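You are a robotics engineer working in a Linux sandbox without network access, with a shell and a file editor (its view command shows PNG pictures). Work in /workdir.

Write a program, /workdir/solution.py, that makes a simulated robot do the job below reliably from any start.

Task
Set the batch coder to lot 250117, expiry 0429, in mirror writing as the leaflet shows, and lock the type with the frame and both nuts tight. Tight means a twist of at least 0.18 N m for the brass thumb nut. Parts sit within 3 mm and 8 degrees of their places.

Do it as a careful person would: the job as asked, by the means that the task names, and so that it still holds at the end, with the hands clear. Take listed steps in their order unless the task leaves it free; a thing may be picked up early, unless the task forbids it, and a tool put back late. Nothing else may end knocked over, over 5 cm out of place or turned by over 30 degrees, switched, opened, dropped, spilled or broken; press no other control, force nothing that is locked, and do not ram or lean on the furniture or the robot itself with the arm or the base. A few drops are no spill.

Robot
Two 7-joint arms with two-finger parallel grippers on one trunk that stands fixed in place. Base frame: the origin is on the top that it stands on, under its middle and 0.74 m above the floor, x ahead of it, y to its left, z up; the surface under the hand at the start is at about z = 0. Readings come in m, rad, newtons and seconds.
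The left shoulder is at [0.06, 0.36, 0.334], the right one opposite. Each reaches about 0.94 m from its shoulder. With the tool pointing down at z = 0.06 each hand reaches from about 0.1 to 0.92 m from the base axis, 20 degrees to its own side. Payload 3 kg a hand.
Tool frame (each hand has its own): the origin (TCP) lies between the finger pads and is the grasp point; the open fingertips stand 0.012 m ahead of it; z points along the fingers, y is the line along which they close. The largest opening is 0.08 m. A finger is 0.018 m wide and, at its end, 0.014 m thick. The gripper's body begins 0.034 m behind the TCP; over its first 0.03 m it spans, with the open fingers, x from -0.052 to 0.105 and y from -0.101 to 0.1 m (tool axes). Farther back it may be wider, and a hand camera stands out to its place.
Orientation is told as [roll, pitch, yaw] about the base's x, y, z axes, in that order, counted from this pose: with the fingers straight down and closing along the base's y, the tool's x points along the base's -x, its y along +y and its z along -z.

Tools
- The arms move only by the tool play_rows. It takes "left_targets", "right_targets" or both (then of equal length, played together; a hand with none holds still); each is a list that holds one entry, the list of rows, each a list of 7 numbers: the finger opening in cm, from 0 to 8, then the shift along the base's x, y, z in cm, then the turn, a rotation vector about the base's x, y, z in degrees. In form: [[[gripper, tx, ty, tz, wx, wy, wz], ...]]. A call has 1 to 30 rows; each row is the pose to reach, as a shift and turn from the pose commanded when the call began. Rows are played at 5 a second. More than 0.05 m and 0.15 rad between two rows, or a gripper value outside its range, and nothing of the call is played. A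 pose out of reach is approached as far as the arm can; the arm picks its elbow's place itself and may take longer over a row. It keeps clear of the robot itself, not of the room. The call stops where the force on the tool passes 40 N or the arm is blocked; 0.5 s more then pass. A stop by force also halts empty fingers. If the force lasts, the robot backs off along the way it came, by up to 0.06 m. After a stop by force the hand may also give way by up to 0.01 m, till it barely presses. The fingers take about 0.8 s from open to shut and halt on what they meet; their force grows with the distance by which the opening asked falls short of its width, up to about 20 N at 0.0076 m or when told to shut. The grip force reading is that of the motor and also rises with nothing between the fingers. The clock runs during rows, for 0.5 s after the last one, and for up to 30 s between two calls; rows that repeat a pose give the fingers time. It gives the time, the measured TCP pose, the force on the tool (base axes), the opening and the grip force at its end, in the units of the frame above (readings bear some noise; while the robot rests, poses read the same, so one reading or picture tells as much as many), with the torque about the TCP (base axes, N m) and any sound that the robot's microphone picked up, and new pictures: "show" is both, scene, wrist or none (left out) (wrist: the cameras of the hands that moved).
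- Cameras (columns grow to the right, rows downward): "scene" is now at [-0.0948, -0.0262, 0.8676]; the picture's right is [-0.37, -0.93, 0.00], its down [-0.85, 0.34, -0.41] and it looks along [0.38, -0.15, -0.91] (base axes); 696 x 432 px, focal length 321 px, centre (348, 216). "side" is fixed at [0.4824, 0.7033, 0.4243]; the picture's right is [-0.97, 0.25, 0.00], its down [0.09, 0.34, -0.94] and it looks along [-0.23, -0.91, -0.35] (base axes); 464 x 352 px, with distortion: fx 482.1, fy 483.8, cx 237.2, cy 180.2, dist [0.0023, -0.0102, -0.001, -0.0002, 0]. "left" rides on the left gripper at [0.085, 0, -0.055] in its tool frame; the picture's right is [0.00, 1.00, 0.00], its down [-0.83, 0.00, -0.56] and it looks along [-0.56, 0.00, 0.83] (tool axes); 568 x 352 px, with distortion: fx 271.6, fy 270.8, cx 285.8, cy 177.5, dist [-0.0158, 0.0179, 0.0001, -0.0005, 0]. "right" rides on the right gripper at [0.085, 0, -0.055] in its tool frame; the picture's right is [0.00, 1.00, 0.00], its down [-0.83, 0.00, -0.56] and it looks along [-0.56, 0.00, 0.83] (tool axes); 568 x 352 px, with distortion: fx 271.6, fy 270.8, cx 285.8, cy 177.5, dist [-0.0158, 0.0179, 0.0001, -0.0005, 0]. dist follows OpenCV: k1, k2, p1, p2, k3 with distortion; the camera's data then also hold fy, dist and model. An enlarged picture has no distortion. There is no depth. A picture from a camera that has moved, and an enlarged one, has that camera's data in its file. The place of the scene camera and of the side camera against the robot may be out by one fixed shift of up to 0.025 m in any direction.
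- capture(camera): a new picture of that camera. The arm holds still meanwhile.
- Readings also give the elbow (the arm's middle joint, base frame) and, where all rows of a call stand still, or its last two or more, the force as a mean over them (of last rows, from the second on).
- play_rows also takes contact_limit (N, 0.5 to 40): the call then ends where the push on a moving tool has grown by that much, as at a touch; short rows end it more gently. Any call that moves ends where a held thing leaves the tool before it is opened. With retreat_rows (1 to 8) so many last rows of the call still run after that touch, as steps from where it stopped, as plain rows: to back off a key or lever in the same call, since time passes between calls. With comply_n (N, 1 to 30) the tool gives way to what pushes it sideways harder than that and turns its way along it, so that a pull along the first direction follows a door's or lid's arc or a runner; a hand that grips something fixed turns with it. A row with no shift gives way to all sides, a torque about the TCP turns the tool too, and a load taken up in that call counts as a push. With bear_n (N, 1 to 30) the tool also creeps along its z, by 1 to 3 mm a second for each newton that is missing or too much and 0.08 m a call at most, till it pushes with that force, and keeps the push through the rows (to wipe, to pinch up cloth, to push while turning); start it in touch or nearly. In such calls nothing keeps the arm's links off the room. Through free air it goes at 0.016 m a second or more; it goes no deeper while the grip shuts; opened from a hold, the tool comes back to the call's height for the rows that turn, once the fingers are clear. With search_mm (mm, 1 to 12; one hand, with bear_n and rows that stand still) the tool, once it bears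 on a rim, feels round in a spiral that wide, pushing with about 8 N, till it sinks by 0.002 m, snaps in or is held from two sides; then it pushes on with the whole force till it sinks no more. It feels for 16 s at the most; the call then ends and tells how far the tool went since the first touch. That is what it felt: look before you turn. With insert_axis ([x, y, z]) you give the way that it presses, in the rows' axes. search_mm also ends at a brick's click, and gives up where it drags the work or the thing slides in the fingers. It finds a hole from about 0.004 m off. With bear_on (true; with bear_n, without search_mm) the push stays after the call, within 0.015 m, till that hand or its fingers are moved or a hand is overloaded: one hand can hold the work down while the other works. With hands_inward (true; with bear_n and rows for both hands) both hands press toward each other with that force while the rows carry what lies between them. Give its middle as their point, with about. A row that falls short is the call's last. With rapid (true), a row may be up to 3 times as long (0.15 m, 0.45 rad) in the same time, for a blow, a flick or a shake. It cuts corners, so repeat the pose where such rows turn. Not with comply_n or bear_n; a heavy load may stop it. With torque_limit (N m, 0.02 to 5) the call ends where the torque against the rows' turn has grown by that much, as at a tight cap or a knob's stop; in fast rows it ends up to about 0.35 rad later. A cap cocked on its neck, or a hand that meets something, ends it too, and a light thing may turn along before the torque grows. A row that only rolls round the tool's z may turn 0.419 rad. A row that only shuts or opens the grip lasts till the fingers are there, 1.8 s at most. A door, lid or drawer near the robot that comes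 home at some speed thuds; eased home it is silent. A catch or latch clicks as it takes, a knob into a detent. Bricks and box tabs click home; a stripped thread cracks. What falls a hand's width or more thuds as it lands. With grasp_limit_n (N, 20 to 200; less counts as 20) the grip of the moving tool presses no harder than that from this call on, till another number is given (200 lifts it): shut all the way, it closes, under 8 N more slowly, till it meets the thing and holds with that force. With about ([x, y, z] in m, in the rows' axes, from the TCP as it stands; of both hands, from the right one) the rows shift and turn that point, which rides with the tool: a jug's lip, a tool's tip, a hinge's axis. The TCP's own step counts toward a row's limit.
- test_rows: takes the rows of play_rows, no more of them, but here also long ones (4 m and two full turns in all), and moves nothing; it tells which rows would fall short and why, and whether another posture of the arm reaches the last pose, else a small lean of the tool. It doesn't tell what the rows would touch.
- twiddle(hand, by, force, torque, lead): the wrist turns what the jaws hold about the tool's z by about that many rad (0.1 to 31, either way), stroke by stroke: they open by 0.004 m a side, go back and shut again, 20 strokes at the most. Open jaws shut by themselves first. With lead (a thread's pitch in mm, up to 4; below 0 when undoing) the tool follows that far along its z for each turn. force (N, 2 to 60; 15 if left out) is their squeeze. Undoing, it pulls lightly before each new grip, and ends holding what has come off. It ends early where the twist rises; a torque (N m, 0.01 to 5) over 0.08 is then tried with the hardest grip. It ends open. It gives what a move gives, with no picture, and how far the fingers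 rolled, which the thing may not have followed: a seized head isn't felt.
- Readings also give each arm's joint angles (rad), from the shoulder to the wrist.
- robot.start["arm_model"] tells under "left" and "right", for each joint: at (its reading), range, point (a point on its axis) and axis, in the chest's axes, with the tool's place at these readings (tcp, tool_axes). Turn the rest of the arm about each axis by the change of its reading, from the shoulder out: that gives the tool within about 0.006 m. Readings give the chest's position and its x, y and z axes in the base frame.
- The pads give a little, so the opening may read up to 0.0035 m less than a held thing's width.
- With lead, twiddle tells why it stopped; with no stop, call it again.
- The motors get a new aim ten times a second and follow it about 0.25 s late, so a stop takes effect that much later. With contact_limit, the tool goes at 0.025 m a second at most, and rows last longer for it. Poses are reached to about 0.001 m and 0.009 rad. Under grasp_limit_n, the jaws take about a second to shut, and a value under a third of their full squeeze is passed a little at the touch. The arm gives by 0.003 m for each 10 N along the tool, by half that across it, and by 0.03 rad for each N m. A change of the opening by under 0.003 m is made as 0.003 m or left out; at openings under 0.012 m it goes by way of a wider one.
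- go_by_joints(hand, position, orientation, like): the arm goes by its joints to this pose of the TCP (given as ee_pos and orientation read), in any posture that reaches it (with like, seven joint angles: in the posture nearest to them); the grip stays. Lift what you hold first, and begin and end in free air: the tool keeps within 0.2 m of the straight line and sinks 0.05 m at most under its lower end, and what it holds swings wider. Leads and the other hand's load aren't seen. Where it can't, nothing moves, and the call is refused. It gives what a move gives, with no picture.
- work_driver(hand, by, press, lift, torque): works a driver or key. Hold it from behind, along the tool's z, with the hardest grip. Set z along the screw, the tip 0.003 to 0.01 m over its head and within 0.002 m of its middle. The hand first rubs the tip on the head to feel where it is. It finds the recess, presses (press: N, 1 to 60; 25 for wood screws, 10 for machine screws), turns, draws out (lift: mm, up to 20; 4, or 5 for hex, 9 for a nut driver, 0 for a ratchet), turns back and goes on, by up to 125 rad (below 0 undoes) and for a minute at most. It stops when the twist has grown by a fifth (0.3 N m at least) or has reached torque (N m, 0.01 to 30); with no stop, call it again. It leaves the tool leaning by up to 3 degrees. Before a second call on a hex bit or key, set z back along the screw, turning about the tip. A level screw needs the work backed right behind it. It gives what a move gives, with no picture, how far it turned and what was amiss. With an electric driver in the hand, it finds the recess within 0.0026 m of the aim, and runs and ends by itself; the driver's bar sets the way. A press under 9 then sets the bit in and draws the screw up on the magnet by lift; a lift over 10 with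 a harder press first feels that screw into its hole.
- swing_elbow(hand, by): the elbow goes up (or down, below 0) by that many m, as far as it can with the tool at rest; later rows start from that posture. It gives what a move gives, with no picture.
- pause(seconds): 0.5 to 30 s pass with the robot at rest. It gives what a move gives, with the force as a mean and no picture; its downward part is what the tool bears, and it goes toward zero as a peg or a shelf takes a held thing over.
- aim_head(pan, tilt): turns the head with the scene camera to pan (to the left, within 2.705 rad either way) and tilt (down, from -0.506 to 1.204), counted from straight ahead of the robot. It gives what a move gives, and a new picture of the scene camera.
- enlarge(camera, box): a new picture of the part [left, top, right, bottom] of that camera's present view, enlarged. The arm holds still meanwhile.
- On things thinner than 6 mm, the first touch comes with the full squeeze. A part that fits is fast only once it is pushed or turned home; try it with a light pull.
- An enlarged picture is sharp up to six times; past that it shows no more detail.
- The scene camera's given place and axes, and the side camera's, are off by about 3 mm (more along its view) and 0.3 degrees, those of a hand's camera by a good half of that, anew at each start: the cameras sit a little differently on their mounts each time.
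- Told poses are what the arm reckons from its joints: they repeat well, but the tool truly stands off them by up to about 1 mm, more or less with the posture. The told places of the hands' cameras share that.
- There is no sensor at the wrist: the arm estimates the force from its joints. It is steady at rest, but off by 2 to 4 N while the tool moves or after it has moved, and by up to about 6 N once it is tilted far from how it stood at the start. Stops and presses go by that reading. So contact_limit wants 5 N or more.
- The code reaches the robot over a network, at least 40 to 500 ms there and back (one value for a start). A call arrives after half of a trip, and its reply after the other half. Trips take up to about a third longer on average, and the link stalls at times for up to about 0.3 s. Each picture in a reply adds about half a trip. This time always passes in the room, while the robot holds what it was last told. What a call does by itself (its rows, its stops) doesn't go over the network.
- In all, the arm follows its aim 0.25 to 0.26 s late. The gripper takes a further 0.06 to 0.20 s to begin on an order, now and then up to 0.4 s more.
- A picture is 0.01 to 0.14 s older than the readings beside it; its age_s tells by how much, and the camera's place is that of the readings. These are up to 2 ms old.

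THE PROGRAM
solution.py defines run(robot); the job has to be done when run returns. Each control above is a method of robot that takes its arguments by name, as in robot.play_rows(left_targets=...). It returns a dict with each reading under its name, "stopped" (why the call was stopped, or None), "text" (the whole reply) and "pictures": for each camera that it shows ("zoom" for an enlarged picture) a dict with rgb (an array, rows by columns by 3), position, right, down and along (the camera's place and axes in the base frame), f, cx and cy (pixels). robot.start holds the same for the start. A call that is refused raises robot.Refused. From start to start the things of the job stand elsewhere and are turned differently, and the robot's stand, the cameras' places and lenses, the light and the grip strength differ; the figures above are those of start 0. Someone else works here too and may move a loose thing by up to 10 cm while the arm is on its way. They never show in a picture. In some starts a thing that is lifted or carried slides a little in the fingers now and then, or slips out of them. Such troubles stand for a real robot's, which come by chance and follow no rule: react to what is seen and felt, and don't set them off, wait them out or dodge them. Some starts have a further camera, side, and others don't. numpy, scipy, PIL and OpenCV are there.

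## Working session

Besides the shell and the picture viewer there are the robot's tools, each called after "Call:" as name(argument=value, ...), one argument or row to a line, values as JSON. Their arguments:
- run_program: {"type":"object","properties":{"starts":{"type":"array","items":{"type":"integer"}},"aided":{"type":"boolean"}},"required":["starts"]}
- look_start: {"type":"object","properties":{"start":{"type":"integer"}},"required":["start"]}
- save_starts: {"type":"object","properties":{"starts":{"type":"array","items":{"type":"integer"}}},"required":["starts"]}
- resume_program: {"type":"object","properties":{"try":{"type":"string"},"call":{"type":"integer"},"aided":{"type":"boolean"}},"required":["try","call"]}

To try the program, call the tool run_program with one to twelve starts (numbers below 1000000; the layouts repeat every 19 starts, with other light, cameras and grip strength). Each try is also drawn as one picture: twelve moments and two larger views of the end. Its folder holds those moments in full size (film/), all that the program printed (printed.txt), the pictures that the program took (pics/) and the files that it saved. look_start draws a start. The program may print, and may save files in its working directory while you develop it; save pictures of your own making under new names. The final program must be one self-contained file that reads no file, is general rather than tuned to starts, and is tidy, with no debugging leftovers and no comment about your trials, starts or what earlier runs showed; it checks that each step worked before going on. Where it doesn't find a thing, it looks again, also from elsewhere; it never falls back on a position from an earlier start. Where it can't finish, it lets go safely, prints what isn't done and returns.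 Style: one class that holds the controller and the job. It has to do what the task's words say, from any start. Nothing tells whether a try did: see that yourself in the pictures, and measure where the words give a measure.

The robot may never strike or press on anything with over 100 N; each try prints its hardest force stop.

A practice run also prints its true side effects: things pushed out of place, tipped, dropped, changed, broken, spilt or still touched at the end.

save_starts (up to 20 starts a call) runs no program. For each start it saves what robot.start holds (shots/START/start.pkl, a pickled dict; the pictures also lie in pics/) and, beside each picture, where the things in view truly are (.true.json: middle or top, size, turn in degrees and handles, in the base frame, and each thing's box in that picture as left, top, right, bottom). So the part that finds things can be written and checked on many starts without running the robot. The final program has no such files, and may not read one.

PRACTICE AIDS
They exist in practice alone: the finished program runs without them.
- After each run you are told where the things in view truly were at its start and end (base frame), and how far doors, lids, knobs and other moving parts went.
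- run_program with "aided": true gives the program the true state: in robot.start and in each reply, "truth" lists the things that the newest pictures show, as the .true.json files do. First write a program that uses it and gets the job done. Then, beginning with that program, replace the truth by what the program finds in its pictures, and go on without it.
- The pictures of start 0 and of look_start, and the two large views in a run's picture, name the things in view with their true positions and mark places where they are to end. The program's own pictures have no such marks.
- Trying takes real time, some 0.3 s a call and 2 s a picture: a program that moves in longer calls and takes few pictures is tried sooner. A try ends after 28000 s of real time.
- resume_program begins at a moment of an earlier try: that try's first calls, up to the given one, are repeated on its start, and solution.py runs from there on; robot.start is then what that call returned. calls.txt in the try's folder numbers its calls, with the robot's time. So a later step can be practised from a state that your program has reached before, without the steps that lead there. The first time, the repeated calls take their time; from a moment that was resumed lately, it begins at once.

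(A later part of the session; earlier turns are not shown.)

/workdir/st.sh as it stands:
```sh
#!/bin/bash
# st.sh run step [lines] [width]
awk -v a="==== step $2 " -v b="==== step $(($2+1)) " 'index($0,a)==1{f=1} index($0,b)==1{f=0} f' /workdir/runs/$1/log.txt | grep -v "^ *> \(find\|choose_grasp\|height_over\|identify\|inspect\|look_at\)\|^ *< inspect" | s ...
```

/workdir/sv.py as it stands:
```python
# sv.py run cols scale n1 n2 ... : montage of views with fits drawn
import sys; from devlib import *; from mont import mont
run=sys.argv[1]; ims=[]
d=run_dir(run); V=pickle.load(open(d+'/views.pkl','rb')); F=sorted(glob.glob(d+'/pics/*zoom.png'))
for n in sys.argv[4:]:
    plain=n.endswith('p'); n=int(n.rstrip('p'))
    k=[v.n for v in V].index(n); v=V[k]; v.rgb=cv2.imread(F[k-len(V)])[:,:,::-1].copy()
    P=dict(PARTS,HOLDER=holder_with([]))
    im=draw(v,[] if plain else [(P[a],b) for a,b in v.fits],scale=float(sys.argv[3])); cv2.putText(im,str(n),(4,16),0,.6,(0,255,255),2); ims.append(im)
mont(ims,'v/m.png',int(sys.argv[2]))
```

Call:
run_program(
  starts=[73,27,25,21],
)

```text
start 73: the program ran to its end; ended at 986 s after 701 calls; force stops 0; side effects: none; picture: runs/039_start73/film.png
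truly, at the start (base frame, m): blue type holder middle [0.32, -0.07, 0.029], turned -90.0 degrees; figure zero type middle [0.484, 0.188, 0.021], turned 64.0 degrees; figure zero type middle [0.405, 0.044, 0.021], turned 88.0 degrees; figure one type middle [0.347, 0.134, 0.021], turned -81.0 degrees; figure one type middle [0.099, 0.135, 0.013], turned -129.0 degrees; figure two type middle [0.206, -0.135, 0.021], turned 20.0 degrees; figure two type middle [0.286, 0.044, 0.021], turned 126.0 degrees; figure four type middle [0.397, -0.194, 0.021], turned 133.0 degrees; figure five type middle [0.391, -0.372, 0.021], turned 68.0 degrees; figure seven type middle [0.217, -0.38, 0.021], turned 61.0 degrees; figure nine type middle [0.183, -0.191, 0.007], turned 102.0 degrees; locking frame middle [0.435, -0.07, 0.019], turned -90.0 degrees; brass thumb nut middle [0.468, 0.111, 0.014], turned -5.0 degrees; brass thumb nut middle [0.472, -0.24, 0.014], turned -123.0 degrees; coder leaflet middle [0.616, -0.168, 0.133], turned -91.0 degrees; figure three type middle [0.345, -0.239, 0.021], turned -88.0 degrees
truly, at the end (base frame, m): blue type holder middle [0.32, -0.07, 0.029], turned -90.0 degrees; figure zero type middle [0.336, -0.079, 0.037], turned -91.0 degrees; figure zero type middle [0.304, -0.096, 0.037], turned 90.0 degrees; figure one type middle [0.336, -0.061, 0.037], turned -91.0 degrees; figure one type middle [0.336, -0.045, 0.037], turned -90.0 degrees; figure two type middle [0.335, -0.113, 0.037], turned -90.0 degrees; figure two type middle [0.304, -0.061, 0.037], turned -91.0 degrees; figure four type middle [0.304, -0.078, 0.037], turned -91.0 degrees; figure five type middle [0.336, -0.096, 0.037], turned -90.0 degrees; figure seven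 type middle [0.336, -0.028, 0.037], turned -90.0 degrees; figure nine type middle [0.304, -0.044, 0.037], turned -90.0 degrees; locking frame middle [0.32, -0.071, 0.035], turned -91.0 degrees; brass thumb nut middle [0.321, -0.001, 0.043], turned 48.0 degrees; brass thumb nut middle [0.32, -0.139, 0.043], turned -24.0 degrees
Trouble with type 2, a 5: it has slid in the fingers, which would meet its neighbours
The coder is set and locked.

start 27: the program ran to its end; ended at 938 s after 725 calls; force stops 0; side effects: none; picture: runs/039_start27/film.png
truly, at the start (base frame, m): blue type holder middle [0.32, 0.08, 0.029], turned -90.0 degrees; figure zero type middle [0.308, 0.394, 0.021], turned 93.0 degrees; figure zero type middle [0.397, 0.207, 0.021], turned -176.0 degrees; figure one type middle [0.499, 0.112, 0.021], turned 41.0 degrees; figure one type middle [0.175, 0.156, 0.01], turned -86.0 degrees; figure two type middle [0.245, 0.024, 0.021], turned 124.0 degrees; figure two type middle [0.211, 0.224, 0.021], turned -146.0 degrees; figure four type middle [0.49, -0.094, 0.021], turned -71.0 degrees; figure five type middle [0.334, -0.147, 0.021], turned -6.0 degrees; figure seven type middle [0.264, -0.279, 0.007], turned 179.0 degrees; figure nine type middle [0.207, -0.022, 0.021], turned -73.0 degrees; locking frame middle [0.435, 0.08, 0.019], turned -90.0 degrees; brass thumb nut middle [0.463, 0.191, 0.014], turned 94.0 degrees; brass thumb nut middle [0.424, -0.05, 0.014], turned -77.0 degrees; coder leaflet middle [0.625, 0.08, 0.133], turned -90.0 degrees; figure three type middle [0.345, -0.089, 0.021], turned -88.0 degrees
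truly, at the end (base frame, m): blue type holder middle [0.318, 0.08, 0.029], turned -92.0 degrees; figure zero type middle [0.334, 0.071, 0.037], turned 88.0 degrees; figure zero type middle [0.302, 0.055, 0.037], turned 89.0 degrees; figure one type middle [0.335, 0.088, 0.037], turned -92.0 degrees; figure one type middle [0.335, 0.105, 0.037], turned -92.0 degrees; figure two type middle [0.302, 0.089, 0.037], turned -91.0 degrees; figure two type middle [0.333, 0.037, 0.037], turned -92.0 degrees; figure four type middle [0.302, 0.072, 0.037], turned -92.0 degrees; figure five type middle [0.334, 0.054, 0.037], turned -92.0 degrees; figure seven type middle [0.335, 0.122, 0.037], turned -91.0 degrees; figure nine type middle [0.303, 0.105, 0.037], turned -91.0 degrees; locking frame middle [0.318, 0.08, 0.035], turned -91.0 degrees; brass thumb nut middle [0.316, 0.011, 0.043], turned -17.0 degrees; brass thumb nut middle [0.32, 0.149, 0.043], turned -24.0 degrees
Trouble with type 5, a 1: it slipped out of the fingers
Trouble with type 9, a 2: it has slid in the fingers, which would meet its neighbours
The coder is set and locked.

start 25: the program ran to its end; ended at 977 s after 597 calls; force stops 0; side effects: none; picture: runs/039_start25/film.png
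truly, at the start (base frame, m): blue type holder middle [0.32, 0.08, 0.029], turned -90.0 degrees; figure zero type middle [0.41, 0.366, 0.021], turned -178.0 degrees; figure zero type middle [0.514, 0.067, 0.007], turned 129.0 degrees; figure one type middle [0.463, 0.189, 0.021], turned 112.0 degrees; figure one type middle [0.206, 0.278, 0.021], turned -77.0 degrees; figure two type middle [0.224, 0.376, 0.021], turned 43.0 degrees; figure two type middle [0.235, 0.091, 0.021], turned -142.0 degrees; figure four type middle [0.392, -0.045, 0.021], turned -148.0 degrees; figure five type middle [0.306, -0.245, 0.021], turned 2.0 degrees; figure seven type middle [0.219, -0.176, 0.021], turned 59.0 degrees; figure nine type middle [0.272, -0.037, 0.021], turned 125.0 degrees; locking frame middle [0.435, 0.08, 0.019], turned -90.0 degrees; brass thumb nut middle [0.497, 0.141, 0.014], turned 162.0 degrees; brass thumb nut middle [0.455, -0.134, 0.014], turned -40.0 degrees; coder leaflet middle [0.625, 0.08, 0.133], turned -90.0 degrees; figure three type middle [0.345, -0.089, 0.021], turned -88.0 degrees
truly, at the end (base frame, m): blue type holder middle [0.318, 0.079, 0.029], turned -91.0 degrees; figure zero type middle [0.334, 0.07, 0.037], turned 89.0 degrees; figure zero type middle [0.302, 0.054, 0.037], turned -91.0 degrees; figure one type middle [0.335, 0.104, 0.037], turned -91.0 degrees; figure one type middle [0.335, 0.087, 0.037], turned -91.0 degrees; figure two type middle [0.334, 0.037, 0.037], turned -91.0 degrees; figure two type middle [0.302, 0.088, 0.037], turned -91.0 degrees; figure four type middle [0.302, 0.071, 0.037], turned -91.0 degrees; figure five type middle [0.334, 0.054, 0.037], turned -91.0 degrees; figure seven type middle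 [0.335, 0.121, 0.037], turned -90.0 degrees; figure nine type middle [0.303, 0.105, 0.037], turned -91.0 degrees; locking frame middle [0.318, 0.079, 0.035], turned -91.0 degrees; brass thumb nut middle [0.319, 0.148, 0.043], turned 122.0 degrees; brass thumb nut middle [0.317, 0.01, 0.043], turned 25.0 degrees
The coder is set and locked.

start 21: the program ran to its end; ended at 1245 s after 844 calls; force stops 0; side effects: coder nut is still touched; picture: runs/039_start21/film.png
truly, at the start (base frame, m): blue type holder middle [0.32, 0.08, 0.029], turned -90.0 degrees; figure zero type middle [0.322, 0.391, 0.021], turned 41.0 degrees; figure zero type middle [0.466, 0.209, 0.021], turned 120.0 degrees; figure one type middle [0.337, 0.203, 0.021], turned -138.0 degrees; figure one type middle [0.217, 0.362, 0.021], turned 13.0 degrees; figure two type middle [0.214, 0.235, 0.021], turned -64.0 degrees; figure two type middle [0.278, 0.434, 0.007], turned -139.0 degrees; figure four type middle [0.475, -0.092, 0.021], turned 112.0 degrees; figure five type middle [0.431, -0.213, 0.021], turned -64.0 degrees; figure seven type middle [0.139, -0.187, 0.013], turned 82.0 degrees; figure nine type middle [0.161, 0.067, 0.007], turned -24.0 degrees; locking frame middle [0.435, 0.08, 0.019], turned -90.0 degrees; brass thumb nut middle [0.411, 0.274, 0.014], turned -54.0 degrees; brass thumb nut middle [0.35, -0.13, 0.014], turned -95.0 degrees; coder leaflet middle [0.625, 0.08, 0.133], turned -90.0 degrees; figure three type middle [0.345, -0.089, 0.021], turned -88.0 degrees
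truly, at the end (base frame, m): blue type holder middle [0.32, 0.08, 0.029], turned -90.0 degrees; figure zero type middle [0.304, 0.054, 0.037], turned 90.0 degrees; figure zero type middle [0.336, 0.071, 0.037], turned 90.0 degrees; figure one type middle [0.336, 0.105, 0.037], turned -90.0 degrees; figure one type middle [0.336, 0.088, 0.037], turned -90.0 degrees; figure two type middle [0.336, 0.037, 0.037], turned -90.0 degrees; figure two type middle [0.304, 0.088, 0.037], turned -90.0 degrees; figure four type middle [0.304, 0.072, 0.037], turned -90.0 degrees; figure five type middle [0.336, 0.054, 0.037], turned -90.0 degrees; figure seven type middle [0.336, 0.122, 0.037], turned -90.0 degrees; figure nine type middle [0.304, 0.105, 0.037], turned -90.0 degrees; locking frame middle [0.32, 0.08, 0.036], turned -90.0 degrees; brass thumb nut middle [0.32, 0.149, 0.043], turned 100.0 degrees; brass thumb nut middle [0.319, 0.01, 0.059], turned -126.0 degrees; coder work board middle [0.35, 0.08, 0.008], turned -90.0 degrees; figure three type middle [0.348, -0.092, 0.021], turned -68.0 degrees
Trouble with nut 2: it slipped out of the fingers
Trouble with nut 2: it does not go onto its stud
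Trouble with nut 2: it does not go onto its stud
Trouble with nut 2: it does not go onto its stud
Trouble with nut 2: it does not go onto its stud
^^^^^^^^^^^^
  File "solution.py", line 1539, in start_nut
    self.move(self.hand_for(at(*self.chance.normal(0, 0.3 * count, 2), 1.5) @ on_tip))
    ~~~~~~~~~^^^^^^^^^^^^^^^^^^^^^^^^^^^^^^^^^^^^^^^^^^^^^^^^^^^^^^^^^^^^^^^^^^^^^^^^^
  File "solution.py", line 1021, in move
    self.follow(steps(self.aim, pose))
    ~~~~~~~~~~~^^^^^^^^^^^^^^^^^^^^^^^
  File "solution.py", line 1013, in follow
    stopped = self.play(poses)
  File "solution.py", line 1006, in play
    stopped = self.note(self.robot.play_rows(**targets, **options), None if "bear_n" in options else some[-1])
                        ~~~~~~~~~~~~~~~~~~~~^^^^^^^^^^^^^^^^^^^^^^
  File "solution.py", line 1641, in call
    if DEV.calls - DEV.began > DEV.cfg.get('most', 330): raise TimeoutError('step too long')
                                                         ^^^^^^^^^^^^^^^^^^^^^^^^^^^^^^^^^^^
TimeoutError: step too long
```

```bash
cd /workdir; ./st.sh 039_start21 14 1,400 210 | grep -v "^ *fit.*HOLDER" | head -95
```

```text
==== step 14 nut 2 after call 513 cpu 67 19:21:43
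> start_nut [69. 0. 0.]
 < choose_grasp <fit left H[348.9 -130.6 24.8] y150.0 p0.0 o39 c0.8>
 < find [<nut None [348.9 -130.6 14.3] y-0 z61 l1 g8.02744 s1.30>,<fit left H[348.9 -130.6 24.8] y150.0 p0.0 o39 c0.8>]
 .515 775.1 l 29 [348.4 -130.1 84.6] [0. 0. 150.] F [-0.1, -1.0, 1.6] Tz 0.11 w 39.8 0.0 q3 0.5 q7 -134 
 < identify <nut None [351.1 -130.8 13.3] y0 z131 l0 g8.02744 s1.35>
 < choose_grasp <fit left H[351.1 -130.7 23.8] y150.0 p0.0 o32 c2.8>
 > pick <nut None [351.1 -130.8 13.3] y0 z131 l0 g8.02744 s1.35> <fit left H[351.1 -130.7 23.8] y150.0 p0.0 o32 c2.8>
 .519 778.4 l 3 [350.9 -130.6 58.8] [0. 0. 150.1] F [1.0, -1.1, 1.4] Tz -0.01 w 31.6 0.0 q3 0.4 q7 -132 
 .521 780.9 l 8 contac=9 [350.8 -130.3 22.8] [0. 0. 150.1] F [0.4, -1.5, 1.7] Tz 0.24 w 31.6 0.0 q3 0.4 q7 -130 
 .522 782.0 l 1 grasp_=50 [350.7 -130.2 22.8] [0. 0. 150.1] F [0.4, -1.4, 1.9] Tz 0.24 w 24.8 32.4 q3 0.4 q7 -130 
 .523 782.9 l 1 [350.4 -129.5 57.5] [0. 0. 150.2] F [0.5, -1.2, 0.2] Tz 0.09 w 24.8 32.8 q3 0.5 q7 -132 
 < pick True
 .525 785.6 l 18 [337. -69.1 92.8] [0.2 -0.1 -154.7] F [1.3, -2.3, 2.3] Tz 0.11 w 0.0 25.6 q3 0.3 q7 -87 row 8 (left hand): the held thing left the tool; the commanded pose is now the measured one 
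 ! RuntimeError('it slipped out of the fingers')
> recover
 .526 787.0 l 1 grasp_=50 [336.9 -69.3 93. ] [0.2 -0.1 -154.8] F [1.5, -2.2, 2.3] Tz 0.1 w 4.1 0.1 q3 0.3 q7 -87 
 .527 787.9 l 1 [336.9 -69.3 93. ] [0.2 -0.1 -154.8] F [1.6, -2.2, 2.3] Tz 0.11 w 4.1 0.1 q3 0.3 q7 -87 
 .529 794.6 l 25 [429.7 170.9 280.2] [0. 24.9 0.2] F [0.8, -1.5, 0.8] Tz -0.09 w 79.9 0.0 q3 -0.0 q7 19 
 .532 796.9 l 5 [358.9 250.7 269.1] [-0.4 35.2 0. ] F [1.4, -0.3, 1.4] Tz 0.18 w 79.9 0.0 q3 -0.1 q7 12 
 .535 800.3 l 11 [399.4 320.6 659.4] [-0.1 -0.1 0.1] F [0.6, 0.1, 2.0] Tz 0.01 w 79.9 0.1 q3 -0.1 q7 11 
 .537 804.3 r 12 [430.9 -169.3 281.4] [0.1 25.3 0.1] F [1.4, -2.2, -1.2] Tz -0.03 w 79.9 0.0 q3 0.0 q7 19 
 .540 806.5 r 5 [360.7 -250.4 271.4] [0.2 34.9 0.1] F [0.9, -1.6, -0.2] Tz -0.01 w 79.9 0.0 q3 -0.1 q7 12 
 > look_over [..]
 > locate_holder [..]
 > survey [[..],[..]]
 .543 809.8 r 5 [431.1 -169.7 281.2] [0.2 25.1 0.1] F [-0.5, -2.0, -0.6] Tz -0.02 w 79.9 0.1 q3 0.0 q7 19 
 .547 812.9 r 5 [360.9 -250. 271.8] [0.2 34.9 0. ] F [0.6, -1.8, -0.9] Tz 0.19 w 79.9 0.1 q3 -0.0 q7 12 
 .551 817.3 r 11 [400.3 -319.9 662. ] [-0.1 0.1 -0.3] F [-1.2, -1.6, -1.9] Tz 0.26 w 79.9 0.1 q3 -0.1 q7 10 
 .553 820.6 l 12 [429.6 170.3 279.6] [-0.1 25.2 -0.1] F [0.9, -0.9, 2.0] Tz 0.16 w 79.9 0.0 q3 0.0 q7 19 
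 < identify <nut None [326.8 -67.8 13.6] y0 z-87 l1 g8.01012 s1.13>
 .557 823.7 l 5 [359.6 250.4 269.9] [-0.2 34.9 -0.3] F [0.0, -2.1, 1.3] Tz 0.04 w 79.9 0.1 q3 -0.1 q7 12 
> start_nut [69. 0. 0.]
 < choose_grasp <fit left H[326.8 -67.9 24.1] y165.0 p0.0 o32 c2.3>
 < find [<nut None [326.8 -67.8 13.6] y0 z-87 l1 g8.01012 s1.13>,<fit left H[326.8 -67.9 24.1] y165.0 p0.0 o32 c2.3>]
 .560 832.1 l 30 [326.9 -67.3 92. ] [0.1 0. 164.9] F [0.5, -0.7, 3.0] Tz 0.06 w 32.3 0.0 q3 0.3 q7 -127 
 .561 833.0 l 1 [326.6 -67.5 83.8] [0.2 0.1 165.1] F [1.2, -1.3, 2.2] Tz 0.1 w 32.3 0.1 q3 0.3 q7 -126 
 < identify <nut None [329.3 -69.5 14.1] y0 z-58 l2 g8.01012 s1.21>
 < choose_grasp <fit left H[329.3 -69.7 24.6] y-90.0 p0.0 o31 c2.3>
 > pick <nut None [329.3 -69.5 14.1] y0 z-58 l2 g8.01012 s1.21> <fit left H[329.3 -69.7 24.6] y-90.0 p0.0 o31 c2.3>
 .565 838.9 l 16 [329.3 -69.5 59.2] [0.2 0.2 -90.1] F [0.3, -1.0, 2.4] Tz 0.01 w 29.2 0.1 q3 0.0 q7 -31 
 .567 841.4 l 8 contac=9 [329.2 -68.7 24.1] [0.2 0.2 -90.1] F [0.1, -1.3, 1.6] Tz 0.17 w 29.2 0.1 q3 0.0 q7 -31 
 .568 842.5 l 1 grasp_=50 [329.2 -68.7 24.3] [0.2 0.2 -90.1] F [0.3, -1.4, 2.0] Tz 0.16 w 24.5 33.1 q3 0.0 q7 -31 
 .569 843.4 l 1 [328.8 -68.7 59.4] [0.2 0.2 -90.2] F [1.0, -0.5, 2.0] Tz -0.05 w 24.5 32.9 q3 0.0 q7 -31 
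 < pick True
 .571 845.3 l 4 [319. 12.5 94.3] [-0.2 0.1 -81.9] F [1.0, -1.3, 1.2] Tz 0.04 w 24.5 33.1 q3 0.0 q7 -29 
 held 572 NUT P[319.3 12.6 91.4] y-81.9 l0.3 moved [-0.81 -0.07 1.29 -0. -0. 0. ] share 0.49
 .573 846.9 l 1 [319.6 11.2 80.1] [-0.2 0. -81.9] F [0.3, -0.6, 1.9] Tz 0.12 w 24.5 33.2 q3 0.0 q7 -29 
 .574 848.3 l 3 contac=9 [319.4 11.3 67.3] [-0.1 0.1 -81.9] F [0.2, -0.7, 2.4] Tz 0.01 w 24.5 32.9 q3 0.0 q7 -28 
 held 575 NUT P[319.6 9.7 61.6] y-82.0 l10.6 moved [1.86 -0.15 -2.99 0.12 10.44 -0.01] share 1.00
 .576 850.0 l 2 [319.4 14.8 68.1] [0.1 -10.5 -82.1] F [0.0, -1.2, 1.9] Tz -0.02 w 24.5 32.9 q3 0.3 q7 -45 
 .577 868.7 l 3 bear_n=6 search=2.5 [319.3 14.5 51.6] [-0.4 -10.9 -83. ] F [1.3, -2.7, 6.5] Tz -0.08 w 24.5 33.0 q3 0.3 q7 -45 
 < height_over -14.79
 < height_over -14.79
 .578 869.8 l 1 [318.6 15.6 68.5] [-0.4 -10.8 -82. ] F [0.7, -0.8, 1.1] Tz -0.08 w 24.5 33.1 q3 0.4 q7 -44 
 held 579 NUT P[318.9 13. 63.3] y-82.1 l0.5 moved [-0.16 -0.08 0.3 -0.04 -0. -0. ] share 0.62
 .580 871.5 l 1 [319. 14.5 66.1] [0. -10.4 -81.3] F [1.0, -0.1, 2.0] Tz 0.04 w 24.5 33.2 q3 0.3 q7 -42 
 .581 878.7 l 3 bear_n=6 search=2.5 [319.7 13.2 51.7] [-0.3 -10.3 -82.1] F [-0.3, -1.0, 1.9] Tz -0.05 w 24.5 33.3 q3 0.3 q7 -42 row 3 (left hand): it sank and bears again, or is held from two sides; the command
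 < height_over -14.35
 < height_over -14.35
 .582 879.6 l 1 [319.5 13.1 70.8] [-0.2 -10.3 -82.2] F [-0.4, -0.5, 1.1] Tz 0.01 w 24.5 33.1 q3 0.3 q7 -42 
 held 583 NUT P[320.1 11.8 65.7] y-82.2 l0.4 moved [-1.27 0.22 0.75 0.03 -0. -0. ] share 0.58
 .584 881.2 l 1 [319.7 12.8 66.2] [-0.3 -10.3 -81.6] F [-0.3, -1.2, 1.9] Tz 0.17 w 24.5 32.7 q3 0.3 q7 -42 
 .585 884.8 l 3 bear_n=6 search=2.5 [319.3 13.1 51.5] [-0.2 -10.3 -81.6] F [1.6, -0.8, 2.8] Tz 0.06 w 24.5 33.0 q3 0.3 q7 -41 row 3 (left hand): it sank and bears again, or is held from two sides; the commanded
 < height_over -13.48
 < height_over -13.48
 .586 885.7 l 1 [318.8 13.7 69.2] [-0.3 -10.2 -81.7] F [1.3, -0.7, 1.2] Tz -0.14 w 24.5 32.9 q3 0.3 q7 -41 
 held 587 NUT P[319.3 11.7 64.2] y-81.7 l0.4 moved [0.59 -0.18 -0.35 -0.04 -0. -0. ] share 0.61
 .588 887.3 l 1 [319.5 12.4 67.5] [-0.1 -10.8 -82.2] F [0.8, 0.1, 1.5] Tz 0.01 w 24.5 32.9 q3 0.3 q7 -42 
 .589 891.1 l 3 bear_n=6 search=2.5 [319.3 13. 51.3] [-0.1 -10.5 -82.2] F [0.6, -0.8, 4.6] Tz 0.06 w 24.5 33.3 q3 0.3 q7 -42 row 3 (left hand): it sank and bears again, or is held from two sides; the commanded 
 < height_over -14.21
 < height_over -14.21
 .590 892.0 l 1 [318.6 13.4 70.5] [-0.2 -10.4 -82.2] F [0.6, -1.0, 1.3] Tz 0.01 w 24.5 33.2 q3 0.3 q7 -42 
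 held 591 NUT P[319.7 12.3 65.7] y-82.2 l0.2 moved [-0.66 0.21 0.39 0.02 -0. 0. ] share 0.56
 ! RuntimeError('it does not go onto its stud')
> recover
 .592 893.4 l 1 [318.9 13.1 91.7] [-0.1 -10.5 -82.2] F [0.6, -0.3, 2.2] Tz -0.02 w 24.5 32.8 q3 0.4 q7 -42 
 > put_down
 .594 895.9 l 8 [423.8 186. 43.5] [0. -10.2 -60. ] F [0.2, -0.3, 2.8] Tz 0.0 w 24.5 33.5 q3 0.4 q7 -61 
 .595 897.4 l 4 contac=7 [423.7 186.4 24.5] [-0.1 -10.7 -60. ] F [0.2, -1.2, 2.9] Tz -0.01 w 24.5 33.0 q3 0.4 q7 -62 
 > release 36.50 45
 .596 898.5 l 1 grasp_=50 [423.6 186.4 24.5] [-0.1 -10.7 -60. ] F [0.2, -1.2, 3.2] Tz -0.01 w 36.4 0.1 q3 0.4 q7 -62 
 .597 899.4 l 1 [424. 186.6 69.6] [0. -10.8 -60. ] F [0.8, -0.1, 1.5] Tz 0.02 w 36.4 0.0 q3 0.4 q7 -64 
 .599 903.1 l 14 [429.1 170.1 278.9] [-0.1 25.1 0. ] F [1.2, -0.9, 2.1] Tz 0.23 w 79.6 0.0 q3 0.2 q7 18 
 .602 905.3 l 5 [359.5 250.6 269.2] [0.2 34.8 0.1] F [0.9, -0.6, 1.5] Tz 0.13 w 79.6 0.1 q3 0.1 q7 11 
 .605 908.7 l 11 [398.9 321. 660.3] [-0.1 0.2 -0.1] F [-0.1, -0.8, 1.8] Tz -0.04 w 79.6 0.1 q3 0.0 q7 6 
 .607 912.0 r 12 [430.7 -169.6 280.8] [0.1 25.1 0. ] F [-0.1, -0.8, -1.2] Tz 0.12 w 79.9 0.0 q3 0.1 q7 19 
 .610 914.2 r 5 [361.1 -249.8 272.1] [0.4 34.7 0.2] F [0.0, -1.2, -1.3] Tz -0.06 w 79.9 0.1 q3 -0.0 q7 12 
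 > look_over [..]
 > locate_holder [..]
 > survey [[..],[..]]
 .613 917.3 r 5 [431.6 -169.7 281.2] [-0.1 25.1 -0.1] F [0.3, -2.3, -1.8] Tz -0.16 w 79.9 0.1 q3 0.1 q7 19 
 .616 919.5 r 5 [361.1 -249.5 271.4] [-0.1 35.1 -0.1] F [-1.2, -1.2, 0.3] Tz 0.15 w 79.9 0.1 q3 -0.0 q7 12 
 .619 922.9 r 11 [401. -320.4 661.9] [0.2 -0.1 0.1] F [1.1, 0.1, -3.0] Tz 0.2 w 79.9 0.0 q3 -0.1 q7 9 
 .621 926.2 l 12 [428.7 170.6 279.2] [0.3 24.8 0.2] F [1.6, 0.0, 3.2] Tz 0.13 w 79.6 0.0 q3 0.2 q7 19 
```

```bash
cd /workdir; python3 sv.py 039_start21 3 0.8 516p 562p 572 575 579 583 591 587p 555p
```

```text
(no output)
```

View /workdir/v/m.png

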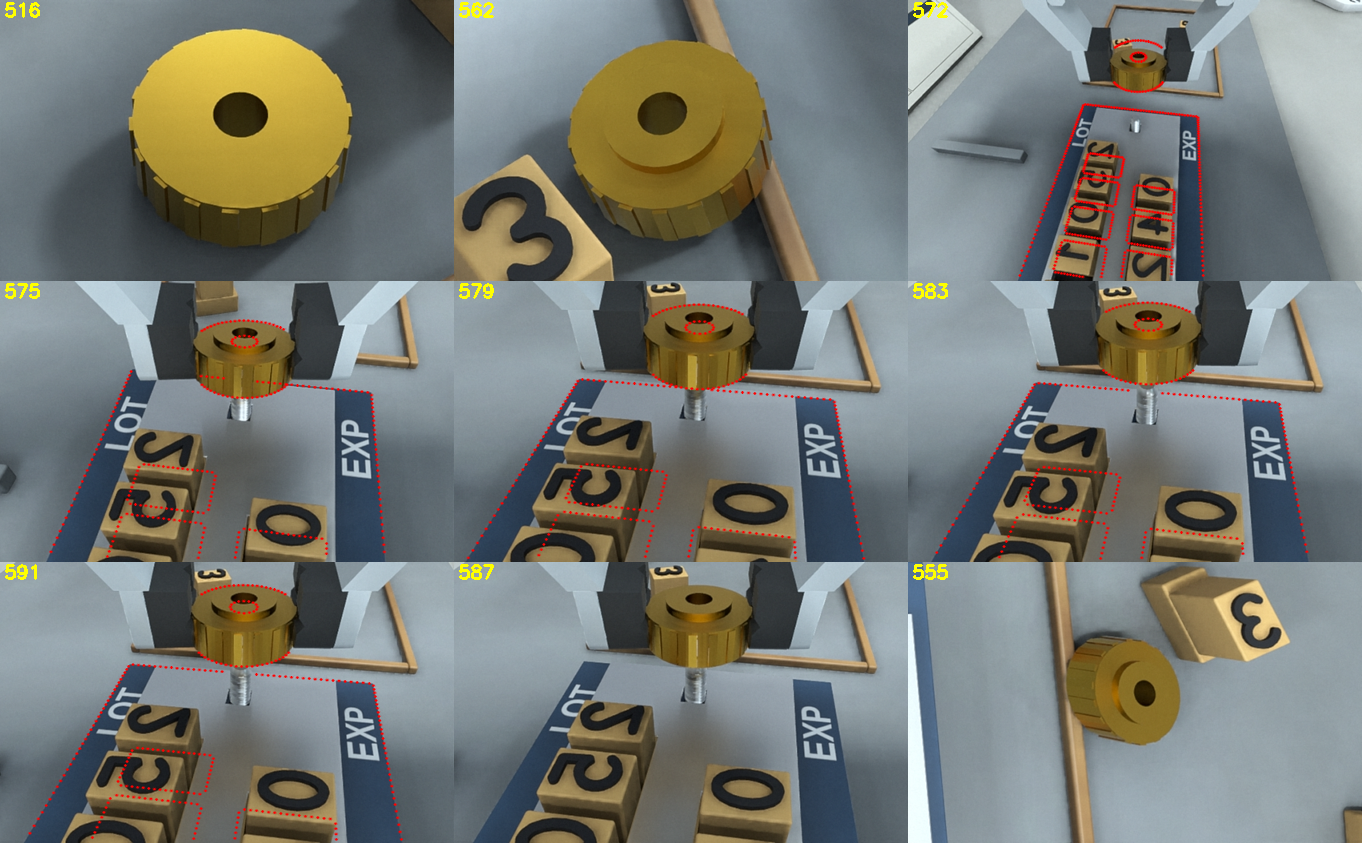

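```bash
cd /workdir; cat src/b_shapes.py; sed -n 1,160p src/a_geometry.py
```

```text
# ---------------------------------------------------------------- the hand and the parts

TIP = 12.0  # how far the fingertips stand ahead of the tool's origin
PALM = [box((-20, 20), (-102, 102), (-34, -52)), box((-32, 32), (-102, 102), (-52, -100)),
        box((-28, -53), (-32, 32), (-42, -84)), box((-14, 14), (-15, 15), (-15, 15), at(90, 0, -62) @ turn(Y, -34)),
        box((30, 85), (-8, 8), (-60, -95)), box((-60, 60), (-60, 60), (-100, -260))]


def fingers(opening):
    boxes = []
    for side in (-1, 1):
        def across(inner, outer):
            return side * (opening / 2 + inner), side * (opening / 2 + outer)
        boxes += [box((-9, 9), across(0, 14), (-6, TIP - 3)), box((-6.5, 6.5), across(0, 14), (TIP - 3, TIP)),
                  box((-10, 10), across(9, 20), (-6, -15)), box((-11, 11), across(9, 26), (-15, -34))]
    return boxes


WARM, BRASS, COOL, BLUE, LIGHT = np.float32([[1, 0, -1], [0.7, 0.4, -0.95], [-1, 0, 1], [0, 0.3, 0.7], [1 / 3] * 3])


def edge_points(start, end, first_face, second_face, colour, spacing):
    """Rows of [point, direction, the normals of the two faces that meet there, the colour that falls off there]."""
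    start, end = np.array(start, float), np.array(end, float)
    count = max(3, int(length(end - start) / spacing))
    margin = min(0.2, 1.2 / length(end - start))
    return [[start + share * (end - start), unit(end - start), first_face, second_face, colour]
            for share in np.linspace(margin, 1 - margin, count)]


def box_edges(solid, rounding, colour, spacing=1.2):
    middle, half = solid
    half, rows = half - rounding, []
    for along, first, second in ((X, Y, Z), (Y, Z, X), (Z, X, Y)):
        for a, b in itertools.product((-1, 1), repeat=2):
            centre = place(middle) + (a * first + b * second) * half
            rows += edge_points(centre - along * half, centre + along * half, a * first, b * second, colour, spacing)
    return rows


def rim_edges(x, y, wide, deep, colour, hole=False, spacing=2.0):
    """The edges of a rectangular top face at z = 0, or of a hole in it."""
    rows, half = [], np.array([wide, deep, 0]) / 2
    for out, along in ((X, Y), (-X, Y), (Y, X), (-Y, X)):
        centre = np.array([x, y, 0]) + out * half
        rows += edge_points(centre - along * half, centre + along * half, Z, -out if hole else out, colour, spacing)
    return rows


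def circle_edges(radius, z, face, colour, hole=False):
    rows = []
    for angle in np.linspace(0, 2 * np.pi, int(radius * 5), endpoint=False):
        out = np.array([np.cos(angle), np.sin(angle), 0])
        rows.append([out * radius + z * Z, np.cross(Z, out), face, -out if hole else out, colour])
    return rows


def shape(boxes, outline=(), rims=(), rounding=0.0, covers=()):
    """Outline edges count where they bound the part in a picture; rims count wherever their top face shows.

    covers are boxes that go with the part and may hide its edges.
    """
    edges = np.array([*outline, *rims], float)
    return Record(boxes=boxes, edges=edges, is_rim=np.arange(len(edges)) >= len(outline), rounding=rounding,
                  covers=covers)


def posed_edges(pose, rows):
    return [[carry(pose, point), *(np.array(ways) @ pose[:3, :3].T), colour] for point, *ways, colour in rows]


# A type: origin under its foot, y toward the top of its figure.
TYPE_WIDE, FOOT_LONG, FOOT_HIGH, BODY_LONG, TYPE_HIGH = 13.0, 22.0, 8.8, 17.2, 25.0
TYPE_BOXES = [box((-TYPE_WIDE / 2, TYPE_WIDE / 2), (-FOOT_LONG / 2, FOOT_LONG / 2), (0, FOOT_HIGH)),
              box((-TYPE_WIDE / 2, TYPE_WIDE / 2), (-BODY_LONG / 2, BODY_LONG / 2), (FOOT_HIGH - 2, TYPE_HIGH))]
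TYPE = shape(TYPE_BOXES, outline=[row for solid in TYPE_BOXES for row in box_edges(solid, 0.8, WARM)], rounding=0.8)

# The holder: origin in the middle of its top, y toward the lot row. Mirror writing runs from +x to -x.
HOLDER_HIGH, POCKET_DEEP, POCKET_PITCH, ROW_Y, STUD_X, STUD_HIGH = 24.0, 8.0, 17.0, 16.0, 69.0, 17.5
POCKETS = [Record(figure=figure, pose=at(((len(text) - 1) / 2 - k) * POCKET_PITCH, y, -POCKET_DEEP))
           for text, y in ((LOT, ROW_Y), (EXPIRY, -ROW_Y)) for k, figure in enumerate(text)]
STUDS = [box((x - 3, x + 3), (-3, 3), (0, STUD_HIGH)) for x in (-STUD_X, STUD_X)]
BLOCK = box((-90, 90), (-42, 42), (-HOLDER_HIGH, 0))
HOLDER_RIMS = rim_edges(0, 0, 180, 84, COOL) + [row for pocket in POCKETS for row in rim_edges(
    *place(pocket.pose)[:2], 13.8, 22.8, BLUE, hole=True, spacing=1.5)]

# The frame: origin in the middle of its top, y toward the long window.
FRAME_WIDE, FRAME_THICK = 58.0, 5.0
FRAME_HOLES = [(0, ROW_Y, 100, 18.2), (0, -ROW_Y, 66, 18.2), (STUD_X, 0, 6.9, 6.9), (-STUD_X, 0, 6.9, 6.9)]
FRAME = shape([box((-83, 83), (-FRAME_WIDE / 2, FRAME_WIDE / 2), (-FRAME_THICK, 0))],
              rims=rim_edges(0, 0, 166, FRAME_WIDE, LIGHT) + [
                  row for hole in FRAME_HOLES for row in rim_edges(*hole, LIGHT, hole=True)])

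# A nut: origin in the middle of its top.
NUT_RADIUS, NUT_HIGH, KNURL_HIGH = 13.0, 11.0, 8.5
NUT = shape([box((-12.6, 12.6), (-5.2, 5.2), (-NUT_HIGH, 0), turn(Z, yaw)) for yaw in (0, 45, 90, 135)],
            outline=circle_edges(NUT_RADIUS, 0, Z, BRASS) + circle_edges(NUT_RADIUS, -KNURL_HIGH, -Z, BRASS),
            rims=circle_edges(3.3, 0, Z, LIGHT, hole=True))

# The board, known by the rims of its two trays: origin over its middle at their top, x away from the robot.
BOARD_HIGH, RIM_HIGH = 8.0, 4.5
BOARD = box((-150, 150), (-330, 330), (-RIM_HIGH - BOARD_HIGH, -RIM_HIGH))
RAILS = [box((50, 120), (y - 3, y + 3), (-RIM_HIGH, 3.5)) for y in (-50, 50)]
TRAYS = shape([box(xs, np.add(ys, y), (-RIM_HIGH, 0)) for y in (-216, 216) for xs, ys in (
    ((-102, -97), (-79, 79)), ((27, 32), (-79, 79)), ((-102, 32), (-79, -74)), ((-102, 32), (74, 79)))],
    rims=[row for y in (-216, 216) for row in rim_edges(-35, y, 133.5, 158, WARM, spacing=4.0)
          + rim_edges(-35, y, 125, 150, WARM, hole=True, spacing=4.0)])

# The leaflet leans back behind the board: origin on the table under its lower edge, x away from the robot.
LEAFLET_BEHIND, LEAFLET_FACE = 176.0, at(0, 0, 7) @ turn(Y, -54)
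LEAFLET = shape([box((-1, 325), (-222, 222), (-8, 0), LEAFLET_FACE)],
                rims=posed_edges(LEAFLET_FACE, rim_edges(160, 0, 320, 420, LIGHT, spacing=4.0)))


def holder_with(fitted):
    """The shape of the holder with some parts, each at its pose, on it."""
    boxes = STUDS + [solid for part, pose in fitted for solid in posed(pose, part.boxes)]
    return shape([BLOCK, *boxes], rims=HOLDER_RIMS, covers=posed(np.eye(4), boxes, 1))


def oval(x, y, wide, high):
    return [(x + wide * np.cos(angle), y + high * np.sin(angle)) for angle in np.linspace(0, 2 * np.pi, 25)]


# The middle lines of the figures on the types, seen from above.
STROKES = {
    "0": [oval(0, 0, 3.7, 6)],
    "1": [[(2.6, 3), (-0.6, 6), (-0.6, -6)]],
    "2": [[(3.4, 3.5), (2.3, 5.3), (0, 6), (-2.4, 5.2), (-3.5, 2.8), (-2.8, 0.9), (3.5, -6), (-3.7, -6)]],
    "3": [[(3.1, 4), (2, 5.4), (0, 5.9), (-2.3, 5.1), (-3.2, 3), (-2.3, 0.9), (0, 0), (-2.6, -0.9), (-3.6, -3),
           (-2.6, -5.2), (0, -6.1), (2.3, -5.5), (3.5, -4.2)]],
    "4": [[(-1.8, -6), (-1.9, 6), (3.9, -2.4), (-3.8, -2.3)]],
    "5": [[(-3.2, 6), (2.6, 6), (2.8, 0.4), (0, 1.7), (-2.6, 0.7), (-3.7, -2), (-2.6, -4.9), (0, -6), (2.2, -5.4),
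           (3.5, -4)]],
    "7": [[(3.6, 6), (-3.7, 6), (1.1, -6)]],
    "8": [oval(0, 3, 3.1, 2.9), oval(0, -3, 3.7, 3)],
    "9": [oval(0, 2.3, 3.65, 3.6), [(-3.7, 2.3), (-3.7, -2), (-2.7, -4.9), (0, -6.1), (2, -5.7), (3.3, -4.7)]],
}
"""Sets the batch coder to lot 250117, expiry 0429, and locks the type with the frame and both nuts.

Lengths are in mm and angles in degrees, except where the robot is spoken to. A pose is a 4 x 4 matrix.
"""
import itertools
from types import SimpleNamespace as Record

import cv2
import numpy as np
from scipy.optimize import least_squares
from scipy.spatial.transform import Rotation

LOT, EXPIRY = "250117", "0429"
TIGHT = 0.18  # N m

# ---------------------------------------------------------------- poses and boxes

X, Y, Z = np.eye(3)
FINGERS_DOWN = np.diag([-1.0, 1.0, -1.0, 1.0])


def changed(record, **fields):
    return Record(**{**vars(record), **fields})


def at(x=0.0, y=0.0, z=0.0):
    pose = np.eye(4)
    pose[:3, 3] = x, y, z
    return pose


def turn(axis, degrees=1.0):
    pose = np.eye(4)
    pose[:3, :3] = cv2.Rodrigues(np.radians(np.multiply(axis, degrees), dtype=float))[0]
    return pose


def pose_of(metres, axes):
    """The pose with an origin and three axes as the robot tells them."""
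    pose = at(*np.multiply(metres, 1000))
    pose[:3, :3] = Rotation.from_matrix(np.transpose(axes)).as_matrix()
    return pose


def inverse(pose):
    return np.linalg.inv(pose)


def place(pose):
    return pose[:3, 3]


def carry(pose, points):
    return np.asarray(points, float) @ pose[:3, :3].T + pose[:3, 3]


def turn_between(a, b):
    """The rotation vector, in the base's axes, that takes pose a to pose b."""
    return Rotation.from_matrix(b[:3, :3] @ a[:3, :3].T).as_rotvec(degrees=True)


def six(pose):
    """A pose as its shift and its rotation vector."""
    return np.r_[place(pose), turn_between(np.eye(4), pose)]


def from_six(numbers):
    return at(*numbers[:3]) @ turn(numbers[3:6])


def heading(vector):
    return np.degrees(np.arctan2(vector[1], vector[0]))


def wrap(degrees):
    return (degrees + 180.0) % 360.0 - 180.0


def lean(pose):
    """The angle between a pose's z and the vertical."""
    return np.degrees(np.arccos(np.clip(pose[2, 2], -1, 1)))


def level(pose, height):
    return at(*place(pose)[:2], height) @ turn(Z, heading(pose[:3, 0]))


def raised(pose, height):
    """A pose lifted to a height, unless it is higher."""
    return at(z=max(0, height - pose[2, 3])) @ pose


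def length(vectors):
    return np.linalg.norm(vectors, axis=-1)


def unit(vectors):
    return vectors / (length(vectors)[..., None] + 1e-12)


def hand_pose(point, yaw=0.0, pitch=0.0):
    """Fingers down; the camera looks toward the heading yaw, and pitch raises it."""
    return at(*point) @ turn(Z, yaw) @ turn(Y, pitch) @ FINGERS_DOWN


def box(xs, ys, zs, pose=np.eye(4)):
    """A box is its middle's pose and its half sides."""
    spans = np.array([xs, ys, zs], float)
    return pose @ at(*spans.mean(1)), np.abs(spans[:, 1] - spans[:, 0]) / 2


def posed(pose, boxes, grow=0.0):
    return [(pose @ middle, half + grow) for middle, half in boxes]


def corners(solid):
    middle, half = solid
    return carry(middle, np.array(list(itertools.product((-1, 1), repeat=3))) * half)


def top_of(solid):
    middle, half = solid
    return middle[2, 3] + np.abs(middle[2, :3]) @ half


def distance(points, solid):
    middle, half = solid
    return length(np.maximum(np.abs(carry(inverse(middle), points)) - half, 0))


def hidden(eye, points, boxes, reach=1.0):
    """Which lines from the eye to the points (reach times as long) pass through one of the boxes."""
    result = np.zeros(len(points), bool)
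    for middle, half in boxes:
        origin = (eye - place(middle)) @ middle[:3, :3]
        way = (points - eye) @ middle[:3, :3] + 1e-9
        near, far = (-half - origin) / way, (half - origin) / way
        enter, leave = np.minimum(near, far).max(1), np.maximum(near, far).min(1)
        result |= (enter < leave) & (enter < reach) & (leave > 0)
    return result


def clearance(first, second):
    """The least gap between two lists of boxes, by their separating axes; below 0 where they overlap."""
    if not first or not second:
        return np.inf
    (pose_a, half_a), (pose_b, half_b) = (map(np.array, zip(*boxes)) for boxes in (first, second))
    offset = pose_b[None, :, :3, 3] - pose_a[:, None, :3, 3]
    rough = length(offset) - length(half_a)[:, None] - length(half_b)[None]
    i, j = np.nonzero(rough < 30)
    if not len(i):
        return rough.min()
    axes_a, axes_b = pose_a[i, :3, :3].swapaxes(1, 2), pose_b[j, :3, :3].swapaxes(1, 2)
    crossed = unit(np.cross(axes_a[:, :, None], axes_b[:, None]).reshape(-1, 9, 3))
    axes = np.concatenate([axes_a, axes_b, crossed], 1)
    gaps = np.abs(np.einsum("nkc,nc->nk", axes, offset[i, j]))
    for sides, half in ((axes_a, half_a[i]), (axes_b, half_b[j])):
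        gaps -= np.einsum("nks,ns->nk", np.abs(np.einsum("nkc,nsc->nks", axes, sides)), half)
    gaps[length(axes) < 0.99] = -np.inf
    return min(gaps.max(1).min(), 30.0)
```

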